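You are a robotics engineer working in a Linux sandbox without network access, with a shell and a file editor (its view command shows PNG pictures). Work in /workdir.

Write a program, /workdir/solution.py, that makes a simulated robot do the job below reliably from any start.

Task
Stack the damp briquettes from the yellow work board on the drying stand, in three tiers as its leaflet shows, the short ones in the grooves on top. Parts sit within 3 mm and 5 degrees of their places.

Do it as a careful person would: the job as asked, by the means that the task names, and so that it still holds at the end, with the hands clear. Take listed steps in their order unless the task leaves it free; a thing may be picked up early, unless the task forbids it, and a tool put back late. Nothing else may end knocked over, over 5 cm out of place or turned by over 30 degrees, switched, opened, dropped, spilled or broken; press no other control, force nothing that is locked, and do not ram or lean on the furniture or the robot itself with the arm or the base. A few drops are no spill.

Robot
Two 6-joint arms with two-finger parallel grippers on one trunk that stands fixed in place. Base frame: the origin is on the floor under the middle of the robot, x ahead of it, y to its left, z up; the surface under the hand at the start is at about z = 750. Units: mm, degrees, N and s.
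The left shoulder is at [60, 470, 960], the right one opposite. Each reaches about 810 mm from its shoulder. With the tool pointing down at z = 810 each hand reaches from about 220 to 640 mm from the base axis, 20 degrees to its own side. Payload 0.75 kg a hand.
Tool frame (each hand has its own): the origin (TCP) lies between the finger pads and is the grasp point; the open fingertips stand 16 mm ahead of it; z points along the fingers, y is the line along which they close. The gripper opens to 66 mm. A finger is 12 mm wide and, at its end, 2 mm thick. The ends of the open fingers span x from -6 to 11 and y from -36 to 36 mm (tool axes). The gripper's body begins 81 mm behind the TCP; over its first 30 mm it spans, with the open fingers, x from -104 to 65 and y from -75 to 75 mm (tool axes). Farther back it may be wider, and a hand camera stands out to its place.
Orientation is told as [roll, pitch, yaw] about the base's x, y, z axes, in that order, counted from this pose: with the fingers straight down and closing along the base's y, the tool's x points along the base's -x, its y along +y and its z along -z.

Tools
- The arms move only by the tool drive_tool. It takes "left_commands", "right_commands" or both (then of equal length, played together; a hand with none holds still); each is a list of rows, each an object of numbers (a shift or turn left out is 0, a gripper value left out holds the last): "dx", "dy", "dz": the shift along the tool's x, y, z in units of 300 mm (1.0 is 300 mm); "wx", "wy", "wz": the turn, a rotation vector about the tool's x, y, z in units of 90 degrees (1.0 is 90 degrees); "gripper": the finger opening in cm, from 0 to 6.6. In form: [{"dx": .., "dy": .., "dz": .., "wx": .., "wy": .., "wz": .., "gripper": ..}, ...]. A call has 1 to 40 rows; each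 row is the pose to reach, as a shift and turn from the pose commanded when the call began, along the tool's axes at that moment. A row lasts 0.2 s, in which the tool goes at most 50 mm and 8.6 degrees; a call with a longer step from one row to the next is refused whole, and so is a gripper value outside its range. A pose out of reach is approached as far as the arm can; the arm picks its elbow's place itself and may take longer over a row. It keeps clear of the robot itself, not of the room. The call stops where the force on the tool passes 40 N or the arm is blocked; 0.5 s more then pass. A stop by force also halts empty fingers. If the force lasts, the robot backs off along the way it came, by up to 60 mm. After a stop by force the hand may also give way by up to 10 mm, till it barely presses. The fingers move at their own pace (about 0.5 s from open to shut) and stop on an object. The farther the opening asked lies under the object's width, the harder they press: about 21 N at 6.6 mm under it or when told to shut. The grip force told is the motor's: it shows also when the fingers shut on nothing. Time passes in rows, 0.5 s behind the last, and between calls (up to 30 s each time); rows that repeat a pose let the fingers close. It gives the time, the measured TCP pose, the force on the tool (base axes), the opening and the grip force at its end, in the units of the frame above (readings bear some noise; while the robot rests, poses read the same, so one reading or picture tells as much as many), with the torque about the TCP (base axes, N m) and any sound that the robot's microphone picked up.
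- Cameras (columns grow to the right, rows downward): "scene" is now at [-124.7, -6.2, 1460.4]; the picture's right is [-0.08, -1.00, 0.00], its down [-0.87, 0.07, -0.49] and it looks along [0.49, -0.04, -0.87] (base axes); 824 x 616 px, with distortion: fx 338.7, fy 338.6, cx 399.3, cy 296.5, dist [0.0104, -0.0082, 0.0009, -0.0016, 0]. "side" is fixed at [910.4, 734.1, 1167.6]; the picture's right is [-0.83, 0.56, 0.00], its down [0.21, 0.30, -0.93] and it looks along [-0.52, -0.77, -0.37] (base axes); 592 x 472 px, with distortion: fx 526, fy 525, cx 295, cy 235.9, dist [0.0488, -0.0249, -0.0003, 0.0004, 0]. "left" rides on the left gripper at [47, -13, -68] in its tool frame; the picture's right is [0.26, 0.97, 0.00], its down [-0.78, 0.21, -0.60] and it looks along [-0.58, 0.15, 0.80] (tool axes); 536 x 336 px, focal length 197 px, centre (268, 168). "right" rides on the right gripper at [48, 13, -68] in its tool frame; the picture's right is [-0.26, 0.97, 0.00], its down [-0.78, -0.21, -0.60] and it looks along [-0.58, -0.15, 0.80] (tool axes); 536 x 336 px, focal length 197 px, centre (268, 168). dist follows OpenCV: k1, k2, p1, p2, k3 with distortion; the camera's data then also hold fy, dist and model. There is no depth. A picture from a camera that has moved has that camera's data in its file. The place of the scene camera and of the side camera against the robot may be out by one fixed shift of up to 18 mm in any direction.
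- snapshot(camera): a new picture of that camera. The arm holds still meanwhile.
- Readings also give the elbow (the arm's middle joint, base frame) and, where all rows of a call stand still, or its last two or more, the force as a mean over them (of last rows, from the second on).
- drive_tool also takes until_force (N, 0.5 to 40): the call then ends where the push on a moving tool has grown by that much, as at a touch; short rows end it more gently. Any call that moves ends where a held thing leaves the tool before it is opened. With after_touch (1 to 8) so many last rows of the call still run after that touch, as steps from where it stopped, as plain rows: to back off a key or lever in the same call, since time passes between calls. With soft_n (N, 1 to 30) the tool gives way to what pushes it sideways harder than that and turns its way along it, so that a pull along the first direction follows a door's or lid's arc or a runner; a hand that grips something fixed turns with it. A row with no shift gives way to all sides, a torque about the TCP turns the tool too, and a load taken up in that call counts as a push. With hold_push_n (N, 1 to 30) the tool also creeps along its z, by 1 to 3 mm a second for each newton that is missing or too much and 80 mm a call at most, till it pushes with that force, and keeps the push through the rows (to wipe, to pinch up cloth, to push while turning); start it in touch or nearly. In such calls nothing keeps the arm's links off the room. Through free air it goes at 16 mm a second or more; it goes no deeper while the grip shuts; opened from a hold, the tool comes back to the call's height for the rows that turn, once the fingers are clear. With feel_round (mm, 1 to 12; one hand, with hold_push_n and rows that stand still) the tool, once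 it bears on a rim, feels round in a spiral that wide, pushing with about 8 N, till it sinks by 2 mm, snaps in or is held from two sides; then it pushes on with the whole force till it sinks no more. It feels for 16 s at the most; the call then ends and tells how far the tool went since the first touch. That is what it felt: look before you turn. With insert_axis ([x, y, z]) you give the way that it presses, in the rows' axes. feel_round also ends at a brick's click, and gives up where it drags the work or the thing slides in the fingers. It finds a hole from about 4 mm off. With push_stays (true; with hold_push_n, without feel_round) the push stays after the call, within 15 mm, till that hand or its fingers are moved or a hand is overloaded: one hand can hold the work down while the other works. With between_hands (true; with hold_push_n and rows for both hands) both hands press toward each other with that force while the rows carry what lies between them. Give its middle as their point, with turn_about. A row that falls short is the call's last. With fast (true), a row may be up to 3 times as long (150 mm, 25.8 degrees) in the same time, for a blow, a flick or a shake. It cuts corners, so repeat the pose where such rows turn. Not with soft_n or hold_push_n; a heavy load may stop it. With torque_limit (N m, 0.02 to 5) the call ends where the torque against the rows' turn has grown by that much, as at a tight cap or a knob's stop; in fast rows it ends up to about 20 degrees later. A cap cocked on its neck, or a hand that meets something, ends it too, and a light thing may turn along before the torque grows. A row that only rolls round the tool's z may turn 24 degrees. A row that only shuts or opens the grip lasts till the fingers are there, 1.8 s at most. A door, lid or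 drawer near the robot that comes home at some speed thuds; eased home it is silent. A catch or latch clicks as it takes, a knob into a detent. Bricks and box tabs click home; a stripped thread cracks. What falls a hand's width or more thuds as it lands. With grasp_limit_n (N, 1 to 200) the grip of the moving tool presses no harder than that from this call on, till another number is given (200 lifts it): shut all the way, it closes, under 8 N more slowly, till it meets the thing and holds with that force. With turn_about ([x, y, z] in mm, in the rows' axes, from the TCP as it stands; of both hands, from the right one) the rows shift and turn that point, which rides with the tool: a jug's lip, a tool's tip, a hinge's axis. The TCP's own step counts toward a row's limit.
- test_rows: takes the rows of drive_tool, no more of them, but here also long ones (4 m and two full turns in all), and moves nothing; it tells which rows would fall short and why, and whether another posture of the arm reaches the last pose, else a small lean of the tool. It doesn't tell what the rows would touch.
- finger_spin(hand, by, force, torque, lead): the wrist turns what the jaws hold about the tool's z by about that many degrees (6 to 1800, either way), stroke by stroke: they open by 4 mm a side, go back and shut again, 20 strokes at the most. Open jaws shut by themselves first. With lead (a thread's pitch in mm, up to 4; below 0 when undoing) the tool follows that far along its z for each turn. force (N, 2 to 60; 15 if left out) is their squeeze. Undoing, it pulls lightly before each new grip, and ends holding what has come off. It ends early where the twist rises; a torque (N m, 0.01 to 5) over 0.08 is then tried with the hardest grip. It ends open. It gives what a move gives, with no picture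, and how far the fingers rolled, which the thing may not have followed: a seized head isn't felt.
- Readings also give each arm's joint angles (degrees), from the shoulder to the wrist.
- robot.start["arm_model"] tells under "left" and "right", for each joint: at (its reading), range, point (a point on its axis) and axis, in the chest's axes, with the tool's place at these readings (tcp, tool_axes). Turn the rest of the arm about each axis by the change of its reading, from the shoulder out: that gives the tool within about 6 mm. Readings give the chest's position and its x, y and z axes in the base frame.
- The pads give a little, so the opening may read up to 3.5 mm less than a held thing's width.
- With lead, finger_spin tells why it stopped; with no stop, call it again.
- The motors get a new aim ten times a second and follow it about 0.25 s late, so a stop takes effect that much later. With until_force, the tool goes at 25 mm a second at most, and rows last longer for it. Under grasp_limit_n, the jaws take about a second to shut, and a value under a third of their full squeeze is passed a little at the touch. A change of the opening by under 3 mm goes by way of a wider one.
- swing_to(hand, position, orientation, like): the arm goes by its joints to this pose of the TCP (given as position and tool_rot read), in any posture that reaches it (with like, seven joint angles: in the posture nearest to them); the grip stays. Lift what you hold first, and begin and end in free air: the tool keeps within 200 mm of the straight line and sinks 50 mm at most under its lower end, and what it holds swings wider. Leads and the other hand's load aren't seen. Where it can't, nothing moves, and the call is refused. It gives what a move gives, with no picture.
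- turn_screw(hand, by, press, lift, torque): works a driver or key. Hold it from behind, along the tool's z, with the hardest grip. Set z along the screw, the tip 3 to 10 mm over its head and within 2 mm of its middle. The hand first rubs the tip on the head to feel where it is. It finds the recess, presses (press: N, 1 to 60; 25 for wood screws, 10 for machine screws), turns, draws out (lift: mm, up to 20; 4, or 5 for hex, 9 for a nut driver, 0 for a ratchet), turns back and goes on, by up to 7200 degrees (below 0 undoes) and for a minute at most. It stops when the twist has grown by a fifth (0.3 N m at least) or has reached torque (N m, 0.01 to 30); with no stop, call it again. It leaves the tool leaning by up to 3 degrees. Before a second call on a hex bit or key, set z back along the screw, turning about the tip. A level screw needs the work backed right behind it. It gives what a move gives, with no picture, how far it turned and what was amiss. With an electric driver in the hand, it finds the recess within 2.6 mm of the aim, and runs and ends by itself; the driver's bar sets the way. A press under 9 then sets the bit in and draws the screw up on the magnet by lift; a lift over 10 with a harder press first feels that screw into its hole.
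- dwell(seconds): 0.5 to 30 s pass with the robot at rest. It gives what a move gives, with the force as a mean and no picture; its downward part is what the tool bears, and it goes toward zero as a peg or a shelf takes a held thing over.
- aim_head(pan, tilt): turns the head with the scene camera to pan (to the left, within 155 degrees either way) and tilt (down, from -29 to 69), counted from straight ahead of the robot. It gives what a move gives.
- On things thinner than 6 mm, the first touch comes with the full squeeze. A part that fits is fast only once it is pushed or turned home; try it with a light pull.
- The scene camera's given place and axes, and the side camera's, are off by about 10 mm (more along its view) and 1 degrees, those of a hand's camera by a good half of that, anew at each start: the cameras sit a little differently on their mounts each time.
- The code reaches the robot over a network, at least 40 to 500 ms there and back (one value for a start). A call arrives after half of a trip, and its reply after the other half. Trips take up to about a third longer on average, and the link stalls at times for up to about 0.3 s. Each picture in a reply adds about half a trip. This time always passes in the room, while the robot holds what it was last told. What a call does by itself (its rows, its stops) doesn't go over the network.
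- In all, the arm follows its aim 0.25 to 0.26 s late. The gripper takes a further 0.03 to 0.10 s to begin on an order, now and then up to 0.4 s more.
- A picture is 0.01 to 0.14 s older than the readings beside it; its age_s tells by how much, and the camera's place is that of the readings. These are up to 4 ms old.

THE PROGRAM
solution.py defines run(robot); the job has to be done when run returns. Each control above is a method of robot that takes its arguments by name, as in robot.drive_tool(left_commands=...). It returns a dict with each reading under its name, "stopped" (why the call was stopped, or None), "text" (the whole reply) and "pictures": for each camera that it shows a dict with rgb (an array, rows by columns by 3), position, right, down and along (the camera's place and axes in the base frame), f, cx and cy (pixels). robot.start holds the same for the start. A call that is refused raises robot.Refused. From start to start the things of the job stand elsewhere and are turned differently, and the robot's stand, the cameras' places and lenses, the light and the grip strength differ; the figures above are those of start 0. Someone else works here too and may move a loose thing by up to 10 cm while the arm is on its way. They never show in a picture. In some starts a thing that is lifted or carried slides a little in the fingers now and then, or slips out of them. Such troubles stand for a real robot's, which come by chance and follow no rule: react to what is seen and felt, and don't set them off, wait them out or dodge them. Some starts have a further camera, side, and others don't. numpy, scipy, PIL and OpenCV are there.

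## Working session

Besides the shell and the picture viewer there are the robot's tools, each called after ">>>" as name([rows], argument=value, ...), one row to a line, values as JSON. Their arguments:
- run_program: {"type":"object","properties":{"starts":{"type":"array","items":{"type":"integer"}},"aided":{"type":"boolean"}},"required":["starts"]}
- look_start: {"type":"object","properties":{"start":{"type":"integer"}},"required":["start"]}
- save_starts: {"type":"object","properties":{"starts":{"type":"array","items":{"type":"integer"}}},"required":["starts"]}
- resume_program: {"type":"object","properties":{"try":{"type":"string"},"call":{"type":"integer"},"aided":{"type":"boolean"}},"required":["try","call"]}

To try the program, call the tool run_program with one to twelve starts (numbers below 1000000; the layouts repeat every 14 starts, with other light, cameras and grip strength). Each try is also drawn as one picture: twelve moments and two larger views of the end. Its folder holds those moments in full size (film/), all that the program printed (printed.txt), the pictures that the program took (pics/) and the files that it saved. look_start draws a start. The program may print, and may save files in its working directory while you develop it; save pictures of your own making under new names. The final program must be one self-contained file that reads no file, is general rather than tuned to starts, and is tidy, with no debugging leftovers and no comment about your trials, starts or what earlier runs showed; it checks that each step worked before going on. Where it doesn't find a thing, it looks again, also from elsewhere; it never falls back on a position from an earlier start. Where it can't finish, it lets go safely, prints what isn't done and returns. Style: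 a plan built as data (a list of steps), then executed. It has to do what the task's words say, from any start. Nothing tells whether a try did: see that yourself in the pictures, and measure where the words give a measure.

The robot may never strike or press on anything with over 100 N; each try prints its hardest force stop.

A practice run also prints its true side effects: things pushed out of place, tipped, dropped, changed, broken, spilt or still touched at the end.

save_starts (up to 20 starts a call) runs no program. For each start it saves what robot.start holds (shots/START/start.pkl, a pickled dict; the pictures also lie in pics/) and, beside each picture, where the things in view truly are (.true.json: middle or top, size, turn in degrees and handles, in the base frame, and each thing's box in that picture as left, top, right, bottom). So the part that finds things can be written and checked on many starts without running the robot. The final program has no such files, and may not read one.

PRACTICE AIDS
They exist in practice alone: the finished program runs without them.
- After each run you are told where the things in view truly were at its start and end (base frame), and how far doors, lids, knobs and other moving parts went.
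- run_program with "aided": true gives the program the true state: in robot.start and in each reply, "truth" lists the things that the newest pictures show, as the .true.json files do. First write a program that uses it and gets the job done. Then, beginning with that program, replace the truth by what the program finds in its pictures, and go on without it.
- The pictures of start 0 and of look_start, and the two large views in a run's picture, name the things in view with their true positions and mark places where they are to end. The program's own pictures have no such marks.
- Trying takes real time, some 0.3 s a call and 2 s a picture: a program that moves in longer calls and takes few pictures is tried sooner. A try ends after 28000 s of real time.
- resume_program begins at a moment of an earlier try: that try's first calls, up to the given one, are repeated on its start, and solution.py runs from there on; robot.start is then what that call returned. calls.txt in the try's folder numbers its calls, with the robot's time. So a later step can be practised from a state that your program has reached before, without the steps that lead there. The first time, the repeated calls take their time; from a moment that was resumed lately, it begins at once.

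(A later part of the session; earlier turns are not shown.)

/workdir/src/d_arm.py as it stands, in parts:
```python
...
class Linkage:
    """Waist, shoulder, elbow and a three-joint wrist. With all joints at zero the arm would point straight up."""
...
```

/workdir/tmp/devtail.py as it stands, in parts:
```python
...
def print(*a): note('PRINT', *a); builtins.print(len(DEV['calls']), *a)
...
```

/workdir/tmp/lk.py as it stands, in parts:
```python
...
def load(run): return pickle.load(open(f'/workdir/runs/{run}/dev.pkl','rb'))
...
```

```bash
cd /workdir && for s in 31 35 38; do echo == $s; grep -n "PRINT\|STOP" runs/011_start$s/log.txt | cut -c1-220 | head -12; done; cat tmp/mk.py tmp/lk.py tmp/ev.py
```

```text
== 31
321:244 438 PRINT second tier: the long briquette does not sit in its place
463:356 635 PRINT second pair of rails: the left hand's picture does not show what was expected
470:360 646 STOP stopped in row 2 (left hand): the force on the tool passed its limit at 54 N (the readings are from after the stop); the commanded pose is now the measured one ['145 562 1041', '-2 2 5', '234 -615 1107',
471:362 648 PRINT second pair of rails: the left arm was stopped: stopped in row 2 (left hand): the force on the tool passed its limit at 54 N (the readings are from after the stop); the commanded pose is now the measure
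478:365 656 STOP stopped in row 10 (left hand): the arm was blocked (hand on something outside); the commanded pose is now the measured one ['421 544 836', '8 2 1', '234 -615 1107', '0 -0 -0']
479:367 658 STOP stopped (left hand): the force on the tool passed its limit at 40 N (the readings are from after the stop); the commanded pose is now the measured one ['422 555 832', '1 2 3', '234 -615 1107', '1 -1 0']
480:367 658 PRINT second pair of rails: the left arm was stopped: stopped in row 10 (left hand): the arm was blocked (hand on something outside); the commanded pose is now the measured one
487:371 669 STOP stopped in row 8 (left hand): the force on the tool passed its limit at 40 N (the readings are from after the stop); the commanded pose is now the measured one ['416 144 817', '2 -2 4', '233 -614 1106', 
488:373 672 STOP stopped (left hand): the force on the tool passed its limit at 40 N (the readings are from after the stop); the commanded pose is now the measured one ['402 127 806', '4 -4 0', '233 -614 1106', '0 -0 0']
489:373 672 PRINT second pair of rails: the left arm was stopped: stopped in row 8 (left hand): the force on the tool passed its limit at 40 N (the readings are from after the stop); the commanded pose is now the measure
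490:374 673 STOP stopped in row 3 (left hand): the force on the tool passed its limit at 49 N (the readings are from after the stop); the commanded pose is now the measured one ['407 120 809', '1 -0 3', '233 -614 1106', 
491:376 676 STOP stopped (left hand): the force on the tool passed its limit at 40 N (the readings are from after the stop); the commanded pose is now the measured one ['392 99 809', '4 -6 4', '233 -614 1106', '-0 -1 1']
== 35
143:113 224 PRINT first tier: the long briquette does not sit in its place
277:215 399 PRINT second tier: the right hand's picture does not show what was expected
315:240 454 PRINT second tier: the right hand's picture does not show what was expected
445:339 656 PRINT second pair of rails: the left hand's picture does not show what was expected
534:408 775 PRINT second pair of rails: the rail could not be brought home
535:410 780 STOP stopped in row 5 (left hand): the force on the tool passed its limit at 54 N (the readings are from after the stop); the commanded pose is now the measured one ['216 506 1017', '3 -1 5', '238 -615 1104',
536:412 782 PRINT second pair of rails: the left arm was stopped: stopped in row 5 (left hand): the force on the tool passed its limit at 54 N (the readings are from after the stop); the commanded pose is now the measure
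543:416 794 STOP stopped in row 15 (left hand): the force on the tool passed its limit at 40 N (the readings are from after the stop); the commanded pose is now the measured one ['98 -15 921', '-0 0 -5', '238 -615 1104',
544:418 797 PRINT second pair of rails: the left arm was stopped: stopped in row 15 (left hand): the force on the tool passed its limit at 40 N (the readings are from after the stop); the commanded pose is now the measur
545:421 804 PRINT second pair of rails: the left arm was stopped: its fingers are empty
553:426 822 PRINT n bodies if b is not part] + [rival], [rival], spans=spans)
== 38
143:111 196 PRINT first tier: the long briquette does not sit in its place
326:246 417 PRINT second tier: the long briquette does not sit in its place
486:371 610 PRINT second pair of rails: the rail could not be brought home
527:403 661 PRINT second pair of rails: the rail could not be brought home
528:405 668 STOP stopped in row 10 (left hand): the force on the tool passed its limit at 43 N (the readings are from after the stop); the commanded pose is now the measured one ['139 584 1056', '2 7 12', '235 -616 1105'
529:407 670 PRINT second pair of rails: the left arm was stopped: stopped in row 10 (left hand): the force on the tool passed its limit at 43 N (the readings are from after the stop); the commanded pose is now the measur
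540:416 683 PRINT second pair of rails: the left wrist would flip over
550:439 713 STOP stopped in row 5 (left hand): the force on the tool passed its limit at 40 N (the readings are from after the stop); the commanded pose is now the measured one ['191 987 1179', '-1 -8 1', '235 -616 1105'
551:440 714 PRINT second pair of rails: the left arm was stopped: stopped in row 5 (left hand): the force on the tool passed its limit at 40 N (the readings are from after the stop); the commanded pose is now the measure
552:443 723 STOP stopped in row 12 (left hand): the force on the tool passed its limit at 40 N (the readings are from after the stop); the commanded pose is now the measured one ['459 323 845', '-3 1 5', '235 -616 1105',
553:445 727 STOP stopped (left hand): the held thing left the tool; the commanded pose is now the measured one ['417 398 848', '9 -2 -2', '235 -616 1105', '1 -0 -0']
554:445 727 PRINT second pair of rails: the left arm was stopped: stopped in row 12 (left hand): the force on the tool passed its limit at 40 N (the readings are from after the stop); the commanded pose is now the measur
# usage: mk.py cols scale RUN:fit ...   (-n before, rN raw)
from lk import *
cache={}; ims=[]; K=float(sys.argv[2])
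for spec in sys.argv[3:]:
    run,a=spec.split(':'); D=cache.get(run) or cache.setdefault(run,load(run))
    raw=a.startswith('r'); a=a.lstrip('r'); v,B,W,L=scene(D,abs(int(a)),a.startswith('-'))
    hand=v.rgb.shape[1]<600; k=K if hand else K*536/380; crop=None if hand else (245,150,625,388)
    im=draw(v,B,[b for b in B if (b in W or B.index(b) in L['riders'] or b.shape.name=='finger') and not raw or b.shape.name=='board'],k,crop)
    im=np.ascontiguousarray(im); cv2.putText(im,'%s %s call %d'%(run[4:],a,L['call']),(5,18),0,0.55,(255,255,255),2); ims.append(im)
tile(ims,int(sys.argv[1]),'m1.png')
# usage: lk.py RUN cols fit# fit# ...   (negative: before the fit)
import sys
from sv import *
SH={s.name:s for s in (LONG,SHORT,RAIL,STAND,BOARD,TABLE,LEAFLET,BIN,PLATFORM)}; SH['finger1']=FINGERS[1]; SH['finger-1']=FINGERS[-1]
def load(run): return pickle.load(open(f'/workdir/runs/{run}/dev.pkl','rb'))
def picture(D,call):
    while D['calls'][call-1][0]!='snapshot': call-=1
    p=dict(list(D['calls'][call-1][2]['pictures'].values())[0]); p['rgb']=cv2.imdecode(np.frombuffer(p['rgb'],np.uint8),cv2.IMREAD_COLOR); return p
def scene(D,k,before=False):
    L=D['looks'][k]; v=View(picture(D,L['call'])); v.pose=L['v0'] if before else L['v']; B=[];W=[]
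    for n,a,b,w,sl,su,se in L['bodies']:
        B.append(Body(SH[n],a if before else b)); B[-1].slack=sl
        if w: W.append(B[-1])
    return v,B,W,L
if __name__=='__main__':
    D=load(sys.argv[1]); ims=[]
    for a in sys.argv[3:]:
        raw=a.startswith('r'); a=a.lstrip('r')
        v,B,W,L=scene(D,abs(int(a)),a.startswith('-'))
        k=2 if v.rgb.shape[1]<600 else 2.5
        crop=None if v.rgb.shape[1]<600 else (230,140,680,400)
        if raw:
            im=cv2.resize(np.clip(v.rgb,0,255).astype(np.uint8),None,fx=k,fy=k,interpolation=cv2.INTER_CUBIC)
            if crop: im=im[int(crop[1]*k):int(crop[3]*k),int(crop[0]*k):int(crop[2]*k)]
        else: im=draw(v,B,[b for b in B if b in W or b.shape.name=='finger'],k,crop)
        im=np.ascontiguousarray(im); cv2.putText(im,'%s call %d'%(a,L['call']),(5,22),0,0.7,(255,255,0),2); ims.append(im)
    tile(ims,int(sys.argv[2]),'m1.png')
# refit & draw matched (green) / unmatched (red) edge points: ev.py cols scale run:fit ...
from lk import *
def draw2(v,B,W,k,gamma=0.6):
    im=cv2.resize((255*(np.clip(v.rgb,0,255)/255)**gamma).astype(np.uint8),None,fx=k,fy=k,interpolation=cv2.INTER_CUBIC)
    e=visible_edges(v,B,W); s,x=edge_evidence(v,e,4); pick=(s**2*np.exp(-np.arange(-4,5)**2/(8*1.2**2))).argmax(1); n=np.arange(len(s))
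    for p,st,ex in zip(e.pixel,s[n,pick],x[n,pick]):
        q=(p+.5)*k-.5; cv2.circle(im,(int(q[0]*8),int(q[1]*8)),int(6*k),(255,0,0) if st<=.3 else (0,255,0) if abs(ex)<2 else (255,0,255),-1,cv2.LINE_AA,3)
    return np.ascontiguousarray(im)
if __name__=='__main__':
    ims=[];cache={}
    for spec in sys.argv[3:]:
        run,a=spec.split(':'); D=cache.get(run) or cache.setdefault(run,load(run)); v,B,W,L=scene(D,int(a),True)
        fit(v,B,W,L['doubt'],L['pivot'],[B[i] for i in L['riders']],L['spans'])
        im=draw2(v,B,W,float(sys.argv[2])); cv2.putText(im,spec[9:]+' '+' '.join('%s%.0f/%d'%(b.shape.name[:2],100*b.support,b.seen) for b in W if b.seen>15),(5,18),0,0.5,(255,255,255),2); ims.append(im)
    tile(ims,int(sys.argv[1]),'m1.png')
```

```bash
cd /workdir && awk '$1>=322 && $1<=366' runs/011_start31/log.txt | cut -c1-200
```

```text
322 586   fit#199 step -0.0 -0.1 -0.0 0.0 -0.1 -0.0 | st100/62 bo100/27 ra91/124 0.2s
323 589     drive l 5 miss -0.9 2.1 -3.1 -0.1 0.2 -0.2 dq -1.93 3.92 -1.81 -0.63 -2.60 0.32 err 0.24 0.18 0.31 -0.34 0.01 0.67 F -8 3 2
324 590     drive l 1 miss -0.2 -1.0 0.2 0.1 0.1 -0.3 dq -0.31 0.03 -0.10 -0.16 -0.58 -0.11 err -0.10 0.21 -0.50 0.18 0.47 -0.07 F -8 4 2
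325 592    grip (0, 200) 13.3 27.8
326 594     drive l 4 miss -3.2 2.3 -11.6 0.8 1.1 -0.0 dq -0.01 -2.66 -0.97 1.21 3.07 -2.29 err 0.02 0.91 0.31 0.38 0.06 -0.13 F 8 -3 -4
327 594   fit#200 step -0.1 -0.1 0.2 0.0 -0.0 -0.0 | st91/47 bo95/21 0.1s
327 594    inhand 94/101 at -18.9 260.3 18.7 | -23.5 0.1 47.9 axis -0.865 0.004 -0.501 up 0.50 -0.00 -0.87 w 13.3
327 594 PUT left rail 343 165 843 hd -90 place z -0.00 0.50 -0.87 grip 3.7 -0.0 53.3 q -57 47 63 19 95 37
330 603     drive l 41 miss 34.7 6.2 149.2 -8.2 -8.8 19.9 dq -35.06 -16.09 7.49 48.01 42.86 134.24 err 5.57 2.13 -35.18 -0.33 24.21 -8.20 F 9 -10 3
331 603   fit#202 step 0.0 0.0 -0.1 -0.0 0.0 -0.0 | st100/27 bo79/52 0.1s
331 603    inhand 91/91 at -0.1 71.0 281.1 | -23.4 0.1 47.8 axis -0.865 0.003 -0.501 up 0.50 -0.00 -0.87 w 13.3
332 609     drive l 19 miss -43.7 30.0 12.2 -2.9 2.7 4.3 dq -5.54 -0.83 37.69 0.03 -27.87 7.02 err -0.14 -10.33 14.06 -5.56 -3.73 -4.02 F 2 -2 2
333 610     drive l 1 miss 40.2 -12.8 36.2 -3.9 -5.4 -0.5 dq 0.21 3.67 -4.75 5.09 -8.05 1.84 err 2.14 0.49 -8.45 2.64 1.01 2.38 F -4 6 -2
334 612     drive l 1 miss -33.4 17.2 11.3 4.1 6.2 8.7 dq -2.10 3.62 2.35 -2.31 7.21 -0.79 err 0.47 -1.21 1.49 -5.96 8.07 -5.37 F 0 -0 2
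335 613     drive l 1 miss 10.9 -0.9 -1.4 -0.5 -0.9 -1.5 dq -0.64 1.83 -2.01 5.90 -8.16 5.15 err 0.60 0.59 -0.87 1.18 -1.10 1.67 F -5 6 0
336 613   fit#204 step -0.3 0.3 0.2 -0.1 -0.0 0.0 | bo100/42 RA98/17 RA97/12 RA6/25 LO94/28 0.3s
336 613    inhand 91/78 at 4.3 41.4 104.2 | -22.9 0.1 48.1 axis -0.869 0.005 -0.494 up 0.49 -0.00 -0.87 w 13.3
337 615     drive l 1 miss -7.5 2.1 1.7 1.0 2.3 1.0 dq -0.56 0.37 0.08 -1.13 2.33 -1.20 err 0.07 0.27 -0.48 -1.56 2.34 0.10 F -3 5 -1
338 616     drive l 1 miss 5.9 4.2 -0.6 -0.9 0.3 0.6 dq 0.03 0.26 -0.28 1.35 -1.44 0.13 err 1.18 -0.28 0.32 -0.46 -0.78 0.61 F -2 4 -1
339 618     drive l 1 miss 2.5 -0.6 1.4 -0.0 0.0 -0.3 dq -1.16 0.14 -0.10 0.42 0.50 -0.59 err 0.16 0.24 -0.71 0.19 0.33 0.61 F -4 7 -2
340 618   fit#206 step 0.1 -0.1 0.2 -0.0 0.0 -0.0 | bo100/43 RA97/13 RA41/7 RA22/25 LO98/17 0.3s
340 618    inhand 85/76 at 0.7 30.4 104.3 | -22.8 0.1 48.1 axis -0.871 0.005 -0.491 up 0.49 0.00 -0.87 w 13.3
341 619     drive l 1 miss 0.4 0.7 0.7 0.1 0.1 0.3 dq -0.19 0.13 0.16 -0.12 0.29 -0.55 err 0.14 0.07 -0.22 -0.07 0.35 -0.09 F -2 3 0
342 621     drive l 1 miss -0.7 -1.2 0.5 -0.1 0.1 -0.3 dq -0.16 0.04 0.10 0.13 -0.19 0.03 err -0.14 -0.01 -0.11 -0.07 0.01 0.24 F 1 -1 1
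343 622     drive l 1 miss 2.5 -1.7 17.6 -1.6 -2.0 0.0 dq 0.14 0.00 0.11 0.07 0.00 -0.21 err -0.16 -2.11 -0.34 0.67 0.10 -0.38 F 1 -1 -4
344 622   fit#208 step -0.0 0.1 0.1 -0.0 -0.0 -0.0 | bo100/45 RA96/11 RA93/14 RA20/28 LO98/20 0.3s
344 622    inhand 90/82 at 3.1 32.2 120.6 | -22.8 0.0 48.2 axis -0.871 0.005 -0.492 up 0.49 0.00 -0.87 w 13.3
345 624     drive l 1 miss -5.0 1.6 -0.4 -0.6 0.5 0.3 dq 0.16 1.64 0.92 -0.70 -0.69 0.16 err -0.07 -0.93 1.50 -0.83 -0.71 -0.36 F 0 -1 1
346 625     drive l 1 miss -0.4 1.1 -3.1 0.7 0.8 -0.1 dq 0.04 0.31 -0.56 0.84 -0.55 0.08 err 0.12 0.63 -0.26 -0.16 0.54 0.43 F -4 7 0
347 626     drive l 1 miss 7.8 -8.7 55.5 -4.6 -6.2 -0.5 dq -0.14 -0.14 -0.38 0.24 0.26 -0.27 err -0.84 -5.38 -2.95 2.35 1.27 -0.53 F 1 0 -4
348 626   fit#210 step -0.0 -0.1 0.1 -0.0 0.0 0.0 | bo100/49 RA88/12 RA83/11 RA15/50 LO93/29 LO97/11 0.4s
348 626    inhand 91/78 at 13.4 41.6 158.5 | -22.9 -0.0 48.3 axis -0.870 0.004 -0.493 up 0.49 0.00 -0.87 w 13.3
349 628     drive l 1 miss -13.8 4.2 -6.8 -0.6 2.5 0.8 dq 0.98 4.83 3.26 -2.73 -0.70 0.53 err -0.06 -1.12 3.17 -2.56 -1.04 -0.40 F 0 -1 2
350 630     drive l 1 miss -0.5 3.0 -5.0 0.9 0.4 -0.2 dq 0.00 0.21 -1.62 2.69 -1.85 0.00 err 0.06 0.41 0.58 0.24 -0.09 0.23 F -4 6 0
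351 631     drive l 1 miss 5.5 -1.9 5.8 -0.2 -1.2 -0.2 dq -0.22 0.00 -0.97 0.14 0.62 -0.39 err 0.06 0.01 -1.21 0.90 0.35 0.15 F -0 -0 -5
352 631   fit#212 step -0.1 0.0 0.4 -0.0 0.0 -0.0 | bo100/43 RA88/13 RA34/14 RA9/24 LO85/22 0.3s
352 631    inhand 92/84 at 2.7 35.5 108.2 | -22.3 -0.1 48.5 axis -0.878 0.008 -0.479 up 0.48 0.01 -0.88 w 13.3
353 633     drive l 1 miss -0.6 -0.5 -2.8 -0.4 1.0 -0.2 dq 0.00 0.52 0.31 -1.03 0.74 0.39 err 0.23 0.25 0.00 -0.75 -0.22 0.72 F 1 -2 0
354 634     drive l 1 miss 9.1 -4.0 23.7 -1.7 -3.0 0.0 dq -0.10 -0.13 -0.17 0.47 0.38 -0.41 err 0.05 -1.67 -2.30 1.47 0.95 -0.12 F 3 -4 -2
355 635     drive l 1 miss -6.7 1.9 -9.3 0.1 1.8 0.6 dq -0.03 2.00 1.68 -1.48 0.00 0.26 err 0.10 0.33 1.33 -1.54 -0.52 -0.23 F 0 -1 1
356 635   fit#214 step 0.1 0.1 -0.1 0.0 0.0 0.0 | st0/12 bo100/44 RA89/11 RA14/23 LO33/12 LO98/24 LO35/21 0.3s
356 635   fit#215 step -0.3 -1.5 0.8 -0.3 0.0 0.1 | st0/12 bo100/43 RA90/12 RA3/23 LO88/28 LO95/22 LO22/23 0.5s
356 635 PRINT second pair of rails: the left hand's picture does not show what was expected
358 643     drive l 21 miss -104.9 -57.8 -41.1 -3.7 -9.8 5.8 dq 93.17 -54.06 31.77 -16.86 -2.30 -0.83 err 24.18 -26.36 24.82 -10.00 0.23 17.69 F 21 14 27
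358 643 SCENE
359 643   fit#216 step 0.0 0.0 0.0 0.0 0.0 0.0 | lo100/20 lo100/32 lo100/28 lo100/27 sh100/29 sh100/19 sh100/18 0.0s
359 643   fit#217 step 0.0 0.0 0.0 0.0 0.0 0.0 | lo55/29 sh48/21 lo11/27 0.0s
359 643 SURVEY [4, 3, 1] cpu 69
359 643 PUT left rail 343 165 843 hd -90 place z -0.01 -0.48 -0.88 grip 3.7 -0.2 53.3 q -38 21 104 -32 41 -99
360 646 STOP stopped in row 2 (left hand): the force on the tool passed its limit at 54 N (the readings are from after the stop); the commanded pose is now the measured one ['145 562 1041', '-2 2 5', 
362 648 PRINT second pair of rails: the left arm was stopped: stopped in row 2 (left hand): the force on the tool passed its limit at 54 N (the readings are from after the stop); the commanded pose is
363 651     drive l 7 miss 141.5 -54.5 -143.8 5.9 8.5 -21.3 dq -5.21 1.19 -17.19 -0.12 11.40 -20.20 err -26.56 28.07 -1.83 8.87 -20.61 -7.46 F -5 -1 -1
363 651 SCENE
364 651   fit#218 step 0.0 0.0 0.0 0.0 0.0 0.0 | lo100/20 lo100/31 lo100/29 lo100/27 sh100/29 sh100/19 sh100/18 0.0s
364 651   fit#219 step 0.0 0.0 0.0 0.0 0.0 0.0 | lo81/21 lo68/19 sh61/16 0.0s
364 651 SURVEY [5, 3, 1] cpu 71
364 651 PUT left rail 343 165 843 hd -90 place z 0.01 0.48 -0.88 grip 3.7 -0.2 53.3 q -56 46 65 19 93 37
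365 656 STOP stopped in row 10 (left hand): the arm was blocked (hand on something outside); the commanded pose is now the measured one ['421 544 836', '8 2 1', '234 -615 1107', '0 -0 -0']
```

```bash
cd /workdir/tmp && cat > q1.py <<'E'
import sys,pickle,numpy as np
D=pickle.load(open(f'/workdir/runs/{sys.argv[1]}/dev.pkl','rb'))
for i in range(int(sys.argv[2])-1,int(sys.argv[3])):
    n,kw,r=D['calls'][i]
    if n=='snapshot': print(i+1,n,kw); continue
    h='left' if 'left_commands' in kw or kw.get('hand')=='left' else 'right'
    rows=kw.get(h+'_commands',[])
    print(i+1,n,h,len(rows),'clock',r['clock'],r[h+'_position'],r[h+'_tool_rot'],r[h+'_joint angles'],r[h+'_wrist_force'],r.get('stopped'),[k for k in r if k not in D['calls'][0][2]])
E
python3 q1.py 011_start31 326 333; sed -n 326,334p ../runs/011_start31/calls.txt | cut -c1-300; grep -h "drive" ../runs/011_start*/log.txt | awk '{for(i=1;i<=NF;i++) if($i=="err"){m=0; for(k=1;k<=6;k++){v=$(i+k); if(v<0)v=-v; if(v>m)m=v}; if(m>2.5) print}}' | wc -l
```

```text
326 drive_tool left 5 clock 593.7 [575.2, 178.5, 826.3] [-4.6, 27.2, 85.6] [21.5, 48.7, 0.0, 62.8, 29.0, 58.6, 95.0] [7.9, -3.2, -3.7] None []
327 snapshot {'camera': 'left'}
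328 drive_tool left 14 clock 598.9 [484.8, 146.4, 960.7] [-3.2, 5.3, 3.7] [35.1, 40.8, 0.0, 47.0, 5.8, 94.3, 39.3] [1.4, -1.4, -3.7] None []
329 drive_tool left 14 clock 602.4 [384.9, 156.2, 1088.8] [9.1, 20.3, -68.7] [50.6, 35.5, 0.0, 34.2, -18.4, 125.5, -28.6] [-0.6, 0.7, -3.6] None ['left hand out of reach, approached as far as the arm can']
330 drive_tool left 14 clock 603.4 [380.8, 157.0, 1091.7] [8.5, 21.1, -71.3] [51.0, 34.8, 0.0, 35.1, -18.9, 125.7, -30.9] [8.8, -9.6, 3.1] None ['left hand out of reach, approached as far as the arm can']
331 snapshot {'camera': 'left'}
332 drive_tool left 20 clock 608.7 [304.4, 181.7, 929.8] [-3.3, 27.6, -93.3] [56.7, 23.6, 0.0, 86.7, -13.3, 94.2, -34.0] [2.2, -2.4, 2.2] None []
333 drive_tool left 4 clock 610.2 [386.5, 138.0, 954.1] [11.3, 19.6, -93.1] [54.3, 27.9, 0.0, 73.5, -21.1, 87.2, -38.1] [-4.0, 5.9, -2.1] None []
326 593.7 s drive_tool
327 594.0 s snapshot
328 598.9 s drive_tool
329 602.4 s drive_tool
330 603.4 s drive_tool
331 603.6 s snapshot
332 608.7 s drive_tool
333 610.2 s drive_tool
334 611.8 s drive_tool
54
```

```bash
cd /workdir/runs; for s in 28 29 31 32 33 35 36 37 38 41; do echo == $s; grep -h "drive" 011_start$s/log.txt | awk '{for(i=1;i<=NF;i++) if($i=="err"){m=0; for(k=1;k<=6;k++){v=$(i+k); if(v<0)v=-v; if(v>m)m=v}; if(m>2.2) print}}' | head -3 | cut -c1-200; done
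```

```text
== 28
== 29
509 985     drive r 32 miss -3.9 4.3 6.3 -1.1 -1.8 -0.0 dq -76.77 -78.23 47.84 -49.55 49.86 40.86 err -0.05 -2.23 0.52 0.31 -0.38 0.01 F 3 -3 2
622 1187     drive r 32 miss -6.5 6.6 5.3 -0.9 -0.9 0.2 dq -84.29 -77.93 53.44 -5.82 56.39 -55.16 err 0.34 -2.39 0.82 -0.12 0.30 0.13 F 4 -4 3
== 31
330 603     drive l 41 miss 34.7 6.2 149.2 -8.2 -8.8 19.9 dq -35.06 -16.09 7.49 48.01 42.86 134.24 err 5.57 2.13 -35.18 -0.33 24.21 -8.20 F 9 -10 3
332 609     drive l 19 miss -43.7 30.0 12.2 -2.9 2.7 4.3 dq -5.54 -0.83 37.69 0.03 -27.87 7.02 err -0.14 -10.33 14.06 -5.56 -3.73 -4.02 F 2 -2 2
333 610     drive l 1 miss 40.2 -12.8 36.2 -3.9 -5.4 -0.5 dq 0.21 3.67 -4.75 5.09 -8.05 1.84 err 2.14 0.49 -8.45 2.64 1.01 2.38 F -4 6 -2
== 32
== 33
== 35
312 608     drive l 32 miss -1.5 -1.0 -6.2 -0.3 -0.4 -0.2 dq -100.02 82.85 -78.32 -15.98 -5.36 49.16 err -0.24 -0.67 2.47 0.18 -2.21 0.60 F -2 2 2
379 737     drive l 38 miss 22.7 11.4 112.1 -8.7 -9.7 23.2 dq -31.38 -9.58 -3.40 46.27 49.94 139.76 err 4.91 -0.84 -23.01 -2.74 15.21 -16.47 F 7 -9 3
381 742     drive l 15 miss -7.3 10.8 23.3 -2.9 0.8 2.0 dq -4.96 1.84 25.70 2.30 -18.61 15.25 err 1.01 -5.56 4.66 -2.68 -0.89 -0.99 F 0 -1 2
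== 36
== 37
== 38
345 583     drive l 38 miss 18.5 13.1 117.9 -8.0 -8.8 20.6 dq -31.20 -11.67 -0.54 46.51 47.16 139.39 err 4.22 -1.86 -21.89 -1.64 15.90 -13.63 F 9 -13 4
347 588     drive l 16 miss -9.7 13.1 23.9 -3.0 0.6 2.3 dq -4.32 2.93 24.59 1.50 -19.23 12.40 err 0.89 -6.48 6.12 -2.73 -1.55 -1.61 F 0 -2 1
348 589     drive l 1 miss 22.7 -15.2 29.8 -3.6 -4.3 -0.7 dq -0.74 3.07 -0.33 1.86 -4.56 0.44 err 0.52 0.71 -7.85 2.21 1.48 1.55 F -5 8 -2
== 41
```

```bash
cd /workdir/tmp && cat > q2.py <<'E'
from lk import *
import glob
D=load('011_start31')
print(D['start']['arm_model']['left']['range'])
L=Linkage({**D['start']},'left'); print(L.low,L.high)
print(D['calls'][0][2].keys())
from collections import Counter
for r in sorted(glob.glob('../runs/011*')):
    D=load(r[8:]); c=[]
    base=set(D['calls'][0][2])
    for i,(n,kw,rep) in enumerate(D['calls']):
        ex=[k for k in rep if k not in base and k not in('pictures',)]
        if ex: c.append((i+1,n[:5],[e[:60] for e in ex]))
    print(r[8:],len(c),c[:6])
E
OMP_NUM_THREADS=1 python3 q2.py
```

```text
[[-175.0, 175.0], [-104.0, 70.0], [0.0, 0.0], [2.0, 178.0], [-175.0, 175.0], [-105.0, 126.0], [-175.0, 175.0]]
[-175.    -92.79   -9.23 -175.   -105.03 -175.  ] [175.    81.21 166.77 175.   125.97 175.  ]
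dict_keys(['stopped', 'clock', 'left_position', 'left_tool_rot', 'left_wrist_force', 'left_wrist_torque', 'left_gripper_width', 'left_finger_force', 'left_joint angles', 'left_elbow', 'right_position', 'right_tool_rot', 'right_wrist_force', 'right_wrist_torque', 'right_gripper_width', 'right_finger_force', 'right_joint angles', 'right_elbow', "left joints allow a turn about the tool's z of", 'chest position', 'chest axes', 'head pan, tilt', 'truth', 'pictures'])
011_start28 440 [(3, 'drive', ["right joints allow a turn about the tool's z of"]), (4, 'drive', ["right joints allow a turn about the tool's z of"]), (7, 'snaps', ['taken']), (9, 'drive', ['left_mean force', 'right_mean force']), (10, 'snaps', ['taken']), (11, 'drive', ['left_mean force', 'right_mean force'])]
011_start29 449 [(4, 'drive', ["right joints allow a turn about the tool's z of"]), (5, 'drive', ["right joints allow a turn about the tool's z of"]), (8, 'snaps', ['taken']), (10, 'drive', ['left_mean force', 'right_mean force']), (11, 'snaps', ['taken']), (12, 'drive', ['left_mean force', 'right_mean force'])]
011_start31 252 [(3, 'drive', ["right joints allow a turn about the tool's z of"]), (4, 'drive', ["right joints allow a turn about the tool's z of"]), (7, 'snaps', ['taken']), (8, 'drive', ['left_mean force', 'right_mean force']), (9, 'snaps', ['taken']), (10, 'drive', ['left_mean force', 'right_mean force'])]
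011_start32 346 [(4, 'drive', ["right joints allow a turn about the tool's z of"]), (7, 'snaps', ['taken']), (9, 'drive', ['left_mean force', 'right_mean force']), (10, 'snaps', ['taken']), (11, 'drive', ['left_mean force', 'right_mean force']), (12, 'snaps', ['taken'])]
011_start33 377 [(4, 'drive', ["right joints allow a turn about the tool's z of"]), (7, 'snaps', ['taken']), (9, 'drive', ['left_mean force', 'right_mean force']), (10, 'snaps', ['taken']), (11, 'drive', ['left_mean force', 'right_mean force']), (12, 'snaps', ['taken'])]
011_start35 258 [(4, 'drive', ["right joints allow a turn about the tool's z of"]), (5, 'drive', ["right joints allow a turn about the tool's z of"]), (8, 'snaps', ['taken']), (10, 'drive', ['left_mean force', 'right_mean force']), (11, 'snaps', ['taken']), (12, 'drive', ['left_mean force', 'right_mean force'])]
011_start36 339 [(4, 'drive', ["right joints allow a turn about the tool's z of"]), (7, 'snaps', ['taken']), (9, 'drive', ['left_mean force', 'right_mean force']), (10, 'snaps', ['taken']), (11, 'drive', ['left_mean force', 'right_mean force']), (12, 'snaps', ['taken'])]
011_start37 393 [(4, 'drive', ["right joints allow a turn about the tool's z of"]), (7, 'snaps', ['taken']), (9, 'drive', ['left_mean force', 'right_mean force']), (10, 'snaps', ['taken']), (11, 'drive', ['left_mean force', 'right_mean force']), (12, 'snaps', ['taken'])]
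011_start38 273 [(4, 'drive', ["right joints allow a turn about the tool's z of"]), (5, 'drive', ["right joints allow a turn about the tool's z of"]), (8, 'snaps', ['taken']), (10, 'drive', ['left_mean force', 'right_mean force']), (11, 'snaps', ['taken']), (12, 'drive', ['left_mean force', 'right_mean force'])]
011_start41 446 [(4, 'drive', ["right joints allow a turn about the tool's z of"]), (7, 'snaps', ['taken']), (9, 'drive', ['left_mean force', 'right_mean force']), (10, 'snaps', ['taken']), (11, 'drive', ['left_mean force', 'right_mean force']), (12, 'snaps', ['taken'])]
```

```bash
cd /workdir/tmp && cat > q2.py <<'E'
from lk import *
import glob
from collections import Counter
for r in sorted(glob.glob('../runs/011*'))+sorted(glob.glob('../runs/009*')):
    D=load(r[8:]); c={}
    for i,(n,kw,rep) in enumerate(D['calls']):
        for k in rep:
            if not k.endswith(('_position','_tool_rot','_force','_torque','_width','angles','_elbow','mean force')) and 'allow a turn' not in k and k not in ('stopped','clock','chest position','chest axes','head pan, tilt','truth','pictures','taken','text'):
                c.setdefault(k[:90],[]).append(i+1)
    print(r[8:],{k:(v[:8],len(v)) for k,v in c.items()})
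E
OMP_NUM_THREADS=1 python3 q2.py
```

```text
011_start28 {}
011_start29 {}
011_start31 {'left hand out of reach, approached as far as the arm can': ([329, 330, 409, 410], 4), 'heard': ([335, 380, 404, 410], 4), 'the left upper arm leant on something, up to 14 N': ([358], 1), 'the left upper arm leant on something, up to 21 N': ([360], 1), 'stops so far': ([360, 361, 362, 363, 365, 366, 367, 368], 43), 'stopped in row 2 (left hand)': ([360, 404], 2), 'stopped in row 10 (left hand)': ([365], 1), 'stopped (left hand)': ([367, 373, 376, 379, 406], 5), 'stopped in row 8 (left hand)': ([371], 1), 'stopped in row 3 (left hand)': ([374, 377], 2), 'stopped in row 4 (left hand)': ([409], 1)}
011_start32 {}
011_start33 {}
011_start35 {'left hand out of reach, approached as far as the arm can': ([379, 413, 416], 3), 'stops so far': ([410, 411, 412, 413, 415, 416, 417, 418], 14), 'stopped in row 5 (left hand)': ([410], 1), 'stopped in row 15 (left hand)': ([416], 1), 'heard': ([424], 1)}
011_start36 {'stops so far': ([483, 484, 485, 486, 487, 494, 495, 496], 9), 'stopped in row 2 (right hand)': ([483], 1), 'right hand out of reach, approached as far as the arm can': ([495], 1), 'stopped in row 16 (right hand)': ([495], 1)}
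011_start37 {'stops so far': ([512, 513, 514, 515, 517, 519, 521, 522], 20), 'stopped in row 19 (left hand)': ([512], 1)}
011_start38 {'left hand out of reach, approached as far as the arm can': ([345, 408, 410, 411, 413, 414, 415, 417], 40), 'the left upper arm leant on something, up to 5 N': ([375], 1), 'heard': ([376, 378], 2), 'the left upper arm leant on something, up to 41 N': ([405], 1), 'hardest press of base, trunk or arm so far': ([405, 406, 407, 408, 410, 411, 413, 414], 48), 'stops so far': ([405, 406, 407, 408, 410, 411, 413, 414], 48), 'stopped in row 10 (left hand)': ([405], 1), 'the left upper arm leant on something, up to 16 N': ([406], 1), 'stopped in row 5 (left hand)': ([439], 1), 'stopped in row 12 (left hand)': ([443], 1), 'stopped (left hand)': ([445], 1)}
011_start41 {}
009_start14 {'right hand out of reach, approached as far as the arm can': ([539, 541, 544], 3), 'stops so far': ([544, 545, 546, 547, 548], 5), 'stopped in row 4 (right hand)': ([544], 1), 'stopped in row 11 (right hand)': ([546], 1)}
009_start15 {}
009_start17 {}
009_start18 {}
009_start20 {}
009_start21 {}
009_start24 {}
009_start27 {}
```

```bash
cd /workdir && awk '$1>=468 && $1<=497' runs/011_start36/log.txt | cut -c1-230; cd tmp; python3 q1.py 011_start36 481 485 | cut -c1-250
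```

```text
468 864     drive r 5 miss 0.8 1.2 -2.6 -0.1 0.2 -0.0 dq 0.01 -4.73 -0.70 0.08 5.43 -0.10 err -0.03 0.68 -0.40 0.20 -0.07 -0.13 F 0 0 -4
469 864   fit#326 step -0.1 -0.1 -0.0 0.0 -0.0 -0.0 | st100/85 bo99/97 sh100/28 sh95/39 0.1s
469 864    inhand 95/56 at 301.5 -13.7 45.7 | 3.7 -0.1 5.4 axis -0.004 -1.000 -0.002 up 0.00 0.00 -1.00 w 54.3
469 864 PUT right short 327 66 939 hd 1 place z -0.00 0.41 -0.91 grip -0.1 3.7 5.4 q 61 45 56 11 57 149
471 873     drive r 31 miss 0.0 -0.8 -2.3 -0.4 0.2 -0.2 dq 15.91 17.01 -60.11 13.41 22.10 191.43 err 0.00 0.15 0.08 -0.15 0.12 0.31 F 1 2 2
472 873   fit#328 step -0.4 0.2 -0.2 0.1 -0.0 0.0 | bo100/61 RA81/33 RA89/49 LO100/19 LO99/54 LO95/38 LO100/21 0.5s
472 873    inhand 67/16 at 10.4 0.1 202.0 | -6.8 -0.1 6.9 axis -0.003 -1.000 -0.001 up 0.00 0.00 -1.00 w 54.3
473 876     drive r 3 miss -0.2 -0.0 1.3 0.0 0.0 0.2 dq 0.56 2.29 -0.74 0.04 -2.03 -0.19 err -0.01 -0.05 -0.16 0.08 0.24 -0.20 F -4 -6 -0
474 877     drive r 1 miss 0.8 1.3 1.5 0.3 -0.2 -0.4 dq 0.00 0.39 0.23 -0.06 -0.34 0.14 err 0.07 0.02 -0.26 -0.24 -0.19 0.47 F 2 3 6
475 878     drive r 1 miss 1.1 0.1 1.1 0.4 0.1 -0.2 dq 0.00 0.03 0.16 0.08 0.27 -0.33 err -0.17 -0.12 0.11 0.31 -0.27 -0.05 F 4 6 8
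476 879     drive r 1 miss 0.9 -0.0 0.9 0.1 0.1 -0.2 dq 0.10 0.03 0.10 -0.11 0.05 -0.12 err -0.10 -0.00 -0.13 0.05 0.05 0.15 F 3 4 8
477 879   fit#339 step -0.1 -0.1 -0.1 -0.0 0.0 -0.0 | bo100/56 RA89/23 RA83/36 LO100/18 LO100/52 LO87/38 LO100/21 0.3s
477 879    inhand 49/20 at 7.7 0.7 194.9 | -8.8 -0.2 -7.2 axis -0.003 -1.000 -0.000 up -0.00 0.00 -1.00 w 54.3
478 881     drive r 1 miss 1.4 0.3 13.1 1.4 -0.5 0.1 dq 0.51 1.44 0.09 0.00 -2.21 -0.21 err -0.19 -1.26 0.08 0.35 -0.20 -0.38 F -2 -7 14
479 882     drive r 1 miss 1.4 1.6 9.8 1.2 -0.3 -0.1 dq 0.15 1.12 0.24 -0.17 -0.20 0.18 err -0.14 -0.72 -0.28 0.38 -0.19 -0.15 F -3 -9 18
480 883     drive r 1 miss 1.7 0.0 9.1 0.8 -0.2 -0.3 dq 0.12 0.78 0.18 -0.30 0.27 0.13 err -0.19 -0.74 -0.22 0.16 0.14 0.13 F -4 -12 21
481 883   fit#350 step -0.5 -0.4 -0.3 0.0 -0.0 0.0 | bo100/34 RA97/29 RA87/29 LO91/21 LO98/49 LO89/35 LO94/33 0.4s
481 883    inhand 58/15 at 2.9 1.1 199.5 | -7.1 -0.2 -16.0 axis -0.001 -1.000 0.002 up -0.00 -0.00 -1.00 w 54.3
482 885     drive r 1 miss 2.8 -1.4 16.2 1.2 -0.3 -0.2 dq 0.31 1.62 0.32 -0.16 -1.06 -0.32 err -0.41 -1.48 -0.17 0.35 0.48 -0.18 F -4 -16 34
483 886 STOP stopped in row 2 (right hand): the force on the tool passed its limit at 45 N (the readings are from after the stop); the commanded pose is now the measured one ['256 618 1084', '0 -0 -0', '318 77 943', '1 2 5']
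485 888 PRINT middle groove: the right arm was stopped: stopped in row 2 (right hand): the force on the tool passed its limit at 45 N (the readings are from after the stop); the commanded pose is now the measured one
487 896     drive r 31 miss -5.6 1.4 -3.4 -0.5 0.5 -0.4 dq -101.81 -60.15 49.10 -9.67 32.59 -190.78 err -0.01 -1.01 1.42 -0.71 -0.35 0.29 F 4 -3 1
487 896 SCENE
488 896   fit#361 step 0.0 0.0 0.0 0.0 0.0 0.0 | sh100/28 sh100/28 0.0s
488 896   fit#362 step 0.0 0.0 0.0 0.0 0.0 0.0 | lo36/17 lo20/24 sh48/29 lo36/22 0.0s
488 896 SURVEY [0, 3, 0] cpu 133
488 896 PRINT middle groove: no hand can bring the short briquette there
488 896 SCENE
489 896   fit#363 step 0.0 0.0 0.0 0.0 0.0 0.0 | sh100/28 sh100/29 0.0s
489 896   fit#364 step 0.0 0.0 0.0 0.0 0.0 0.0 | lo38/16 lo19/25 sh48/29 lo32/22 0.0s
489 896 SURVEY [0, 3, 0] cpu 136
489 896 PRINT middle groove: no hand can bring the short briquette there
489 896 SCENE
490 896   fit#365 step 0.0 0.0 0.0 0.0 0.0 0.0 | sh100/28 sh100/29 0.0s
490 896   fit#366 step 0.0 0.0 0.0 0.0 0.0 0.0 | lo42/17 lo16/24 sh46/28 lo35/23 0.0s
490 896 SURVEY [0, 3, 0] cpu 139
490 896 PRINT middle groove: no hand can bring the short briquette there
490 896 SCENE
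491 896   fit#367 step 0.0 0.0 0.0 0.0 0.0 0.0 | sh100/28 sh100/28 0.0s
491 896   fit#368 step 0.0 0.0 0.0 0.0 0.0 0.0 | lo32/16 lo20/24 sh45/29 lo36/22 0.0s
491 896 SURVEY [0, 3, 0] cpu 143
491 896 PRINT middle groove: no hand can bring the short briquette there
491 896 SCENE
492 896   fit#369 step 0.0 0.0 0.0 0.0 0.0 0.0 | sh100/28 sh100/28 0.0s
492 896   fit#370 step 0.0 0.0 0.0 0.0 0.0 0.0 | lo32/16 lo20/24 sh45/29 lo30/23 0.0s
492 896 SURVEY [0, 3, 0] cpu 146
492 896 PRINT middle groove: no hand can bring the short briquette there
492 896 SCENE
493 896   fit#371 step 0.0 0.0 0.0 0.0 0.0 0.0 | sh100/28 sh100/28 0.0s
493 896   fit#372 step 0.0 0.0 0.0 0.0 0.0 0.0 | lo36/17 lo16/24 sh45/29 lo30/23 0.0s
493 896 SURVEY [0, 3, 0] cpu 149
493 896 PRINT middle groove: no hand can bring the short briquette there
493 896 PRINT Stopped: the middle groove makes no headway. Not done: middle groove, outer grooves.
495 930 STOP stopped in row 16 (right hand): the force on the tool passed its limit at 50 N (the readings are from after the stop); the commanded pose is now the measured one ['256 618 1084', '1 -0 0', '233 -608 768', '-1 1 7']
497 932 PRINT the right arm was stopped: stopped in row 16 (right hand): the force on the tool passed its limit at 50 N (the readings are from after the stop); the commanded pose is now the measured one
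481 snapshot {'camera': 'right'}
482 drive_tool right 2 clock 885.1 [318.2, 76.9, 941.8] [2.6, 26.0, -91.2] [61.7, 36.2, 0.0, 62.5, 10.9, 57.1, 149.5] [-4.1, -15.9, 34.4] None ["right joints allow a turn about the tool's z of"]
483 drive_tool right 2 clock 886.1 [318.1, 77.2, 943.3] [2.9, 26.2, -90.8] [61.7, 36.0, 0.0, 62.7, 10.9, 56.9, 149.2] [0.9, 2.3, 5.1] stopped in row 2 (right hand): the force on the tool passed its limit at 45 N (the readings are from after the stop)
484 drive_tool right 2 clock 887.1 [317.1, 75.9, 978.4] [2.1, 24.9, -91.1] [61.7, 36.0, 0.0, 55.6, 10.2, 65.3, 150.9] [-0.6, -1.4, -3.2] None ["right joints allow a turn about the tool's z of", 'stops so far']
485 swing_to right 0 clock 888.1 [315.6, 75.2, 963.0] [1.8, 23.4, -91.0] [62.0, 37.1, 0.0, 56.1, 9.6, 65.2, 151.0] [0.9, 0.7, 1.7] None ['stops so far']
```

```bash
cd /workdir && awk '$1>=503 && $1<=517' runs/011_start37/log.txt | cut -c1-230; cd tmp; python3 q1.py 011_start37 510 514 | cut -c1-250
```

```text
503 981     drive r 1 miss -0.2 -0.8 0.2 -0.3 0.0 0.0 dq 0.07 0.00 0.00 0.08 -0.36 0.00 err 0.02 -0.01 -0.03 -0.12 0.26 0.01 F 1 -0 0
504 982     drive r 1 miss 0.0 -0.3 0.2 -0.0 0.0 0.0 dq 0.00 0.00 0.03 0.10 -0.26 0.00 err -0.02 -0.03 0.01 0.00 0.07 -0.02 F 2 1 2
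505 982   fit#317 step 0.1 -0.1 0.1 -0.0 0.0 0.0 | bo78/64 RA86/22 LO96/26 LO85/60 SH91/18 LO93/14 0.3s
505 982    inhand 84/23 at 54.4 0.0 182.0 | 4.5 -0.1 5.9 axis 0.002 -1.000 -0.000 up 0.00 0.00 -1.00 w 54.5
506 984    grip (62.5,) 62.4 0.1
507 987     drive r 6 miss -1.1 0.5 1.3 0.0 0.0 0.1 dq 0.01 -0.56 -6.71 0.00 7.27 -0.03 err 0.13 -0.02 -0.22 0.03 0.25 0.05 F 0 -0 -4
508 987   fit#319 step 0.0 -0.1 -0.3 -0.0 0.0 0.0 | st100/11 bo86/106 RA80/21 LO100/37 LO97/59 LO100/15 sh86/31 SH76/20 LO92/26 0.5s
508 987 PLACED SH 0.6 0.3 1.2 1.1d lags -0.31 0.27 0.21 -0.26 -0.41 0.09 0.10 1.76 0.94 0.13 0.12 0.32
510 995     drive r 26 miss -1.4 3.2 5.7 -0.3 -0.8 0.4 dq -99.88 -54.36 46.68 3.18 6.42 -9.29 err 0.14 -0.95 -0.34 0.29 0.48 -0.22 F 3 -2 2
510 995 SCENE
511 995   fit#320 step 0.0 0.0 0.0 0.0 0.0 0.0 | sh100/32 sh67/27 0.0s
511 995   fit#321 step 0.0 0.0 0.0 0.0 0.0 0.0 | lo36/28 lo15/26 0.0s
511 995 SURVEY [0, 2, 0] cpu 110
511 995 TAKE left short 714 407 767 hd 82  z 0.54 -0.07 -0.84 grip 0.0 3.8 6.0 q -4 67 51 -6 30 6
512 1001 STOP stopped in row 19 (left hand): the force on the tool passed its limit at 40 N (the readings are from after the stop); the commanded pose is now the measured one ['681 462 863', '-2 0 4', '238 -616 1105', '-0 -1 0']
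514 1003 PRINT outer grooves: the left arm was stopped: stopped in row 19 (left hand): the force on the tool passed its limit at 40 N (the readings are from after the stop); the commanded pose is now the measured one
515 1008     drive l 18 miss -0.3 0.4 0.7 0.1 -0.1 -0.3 dq 36.88 -57.54 34.16 3.73 56.46 30.87 err 0.10 -0.08 -0.06 0.02 0.01 0.40 F 4 3 2
515 1008 SCENE
516 1008   fit#322 step 0.0 0.0 0.0 0.0 0.0 0.0 | sh100/32 sh7/27 0.0s
516 1008   fit#323 step 0.0 0.0 0.0 0.0 0.0 0.0 | lo68/25 lo21/22 0.0s
516 1008 SURVEY [0, 1, 0] cpu 111
516 1008 TAKE right short 260 -346 767 hd 0  z -0.01 -0.21 -0.98 grip 0.0 3.8 6.0 q 42 26 128 -18 36 -34
517 1014     drive r 18 miss -1.2 0.9 -2.1 -0.4 0.3 0.5 dq 84.31 26.09 29.82 -13.91 -45.14 1.98 err 0.38 0.56 -0.10 -0.04 0.02 -0.06 F 2 1 2
510 drive_tool right 13 clock 994.8 [238.6, -616.8, 1105.6] [-0.3, -0.8, 0.4] [-39.6, -24.0, 0.0, 105.0, 0.2, 98.3, -40.1] [3.1, -2.0, 2.5] None ['left_mean force', 'right_mean force', "right joints allow a turn about the tool's z of"]
511 snapshot {'camera': 'scene'}
512 drive_tool left 20 clock 1001.1 [680.7, 462.1, 863.3] [-0.1, -34.9, -4.0] [-0.1, 39.1, 0.0, 76.2, 4.8, 30.1, -7.6] [-2.5, 0.4, 4.2] stopped in row 19 (left hand): the force on the tool passed its limit at 40 N (the readings are from after the sto
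513 drive_tool left 2 clock 1002.3 [678.8, 462.1, 898.7] [-0.3, -33.5, -3.6] [0.0, 36.5, 0.0, 73.1, 3.9, 37.0, -6.2] [0.7, 0.9, -3.4] None ['stops so far']
514 swing_to left 0 clock 1003.4 [679.1, 461.8, 894.2] [-0.3, -33.2, -3.6] [0.0, 37.0, 0.0, 73.0, 3.9, 37.0, -6.2] [0.2, -0.8, 2.1] None ['stops so far']
```

```bash
cd /workdir/tmp && OMP_NUM_THREADS=1 python3 mk.py 3 1.3 011_start36:r327 011_start36:r329 011_start36:r340 011_start36:327 011_start36:338 011_start36:349
```

```text
(no output)
```

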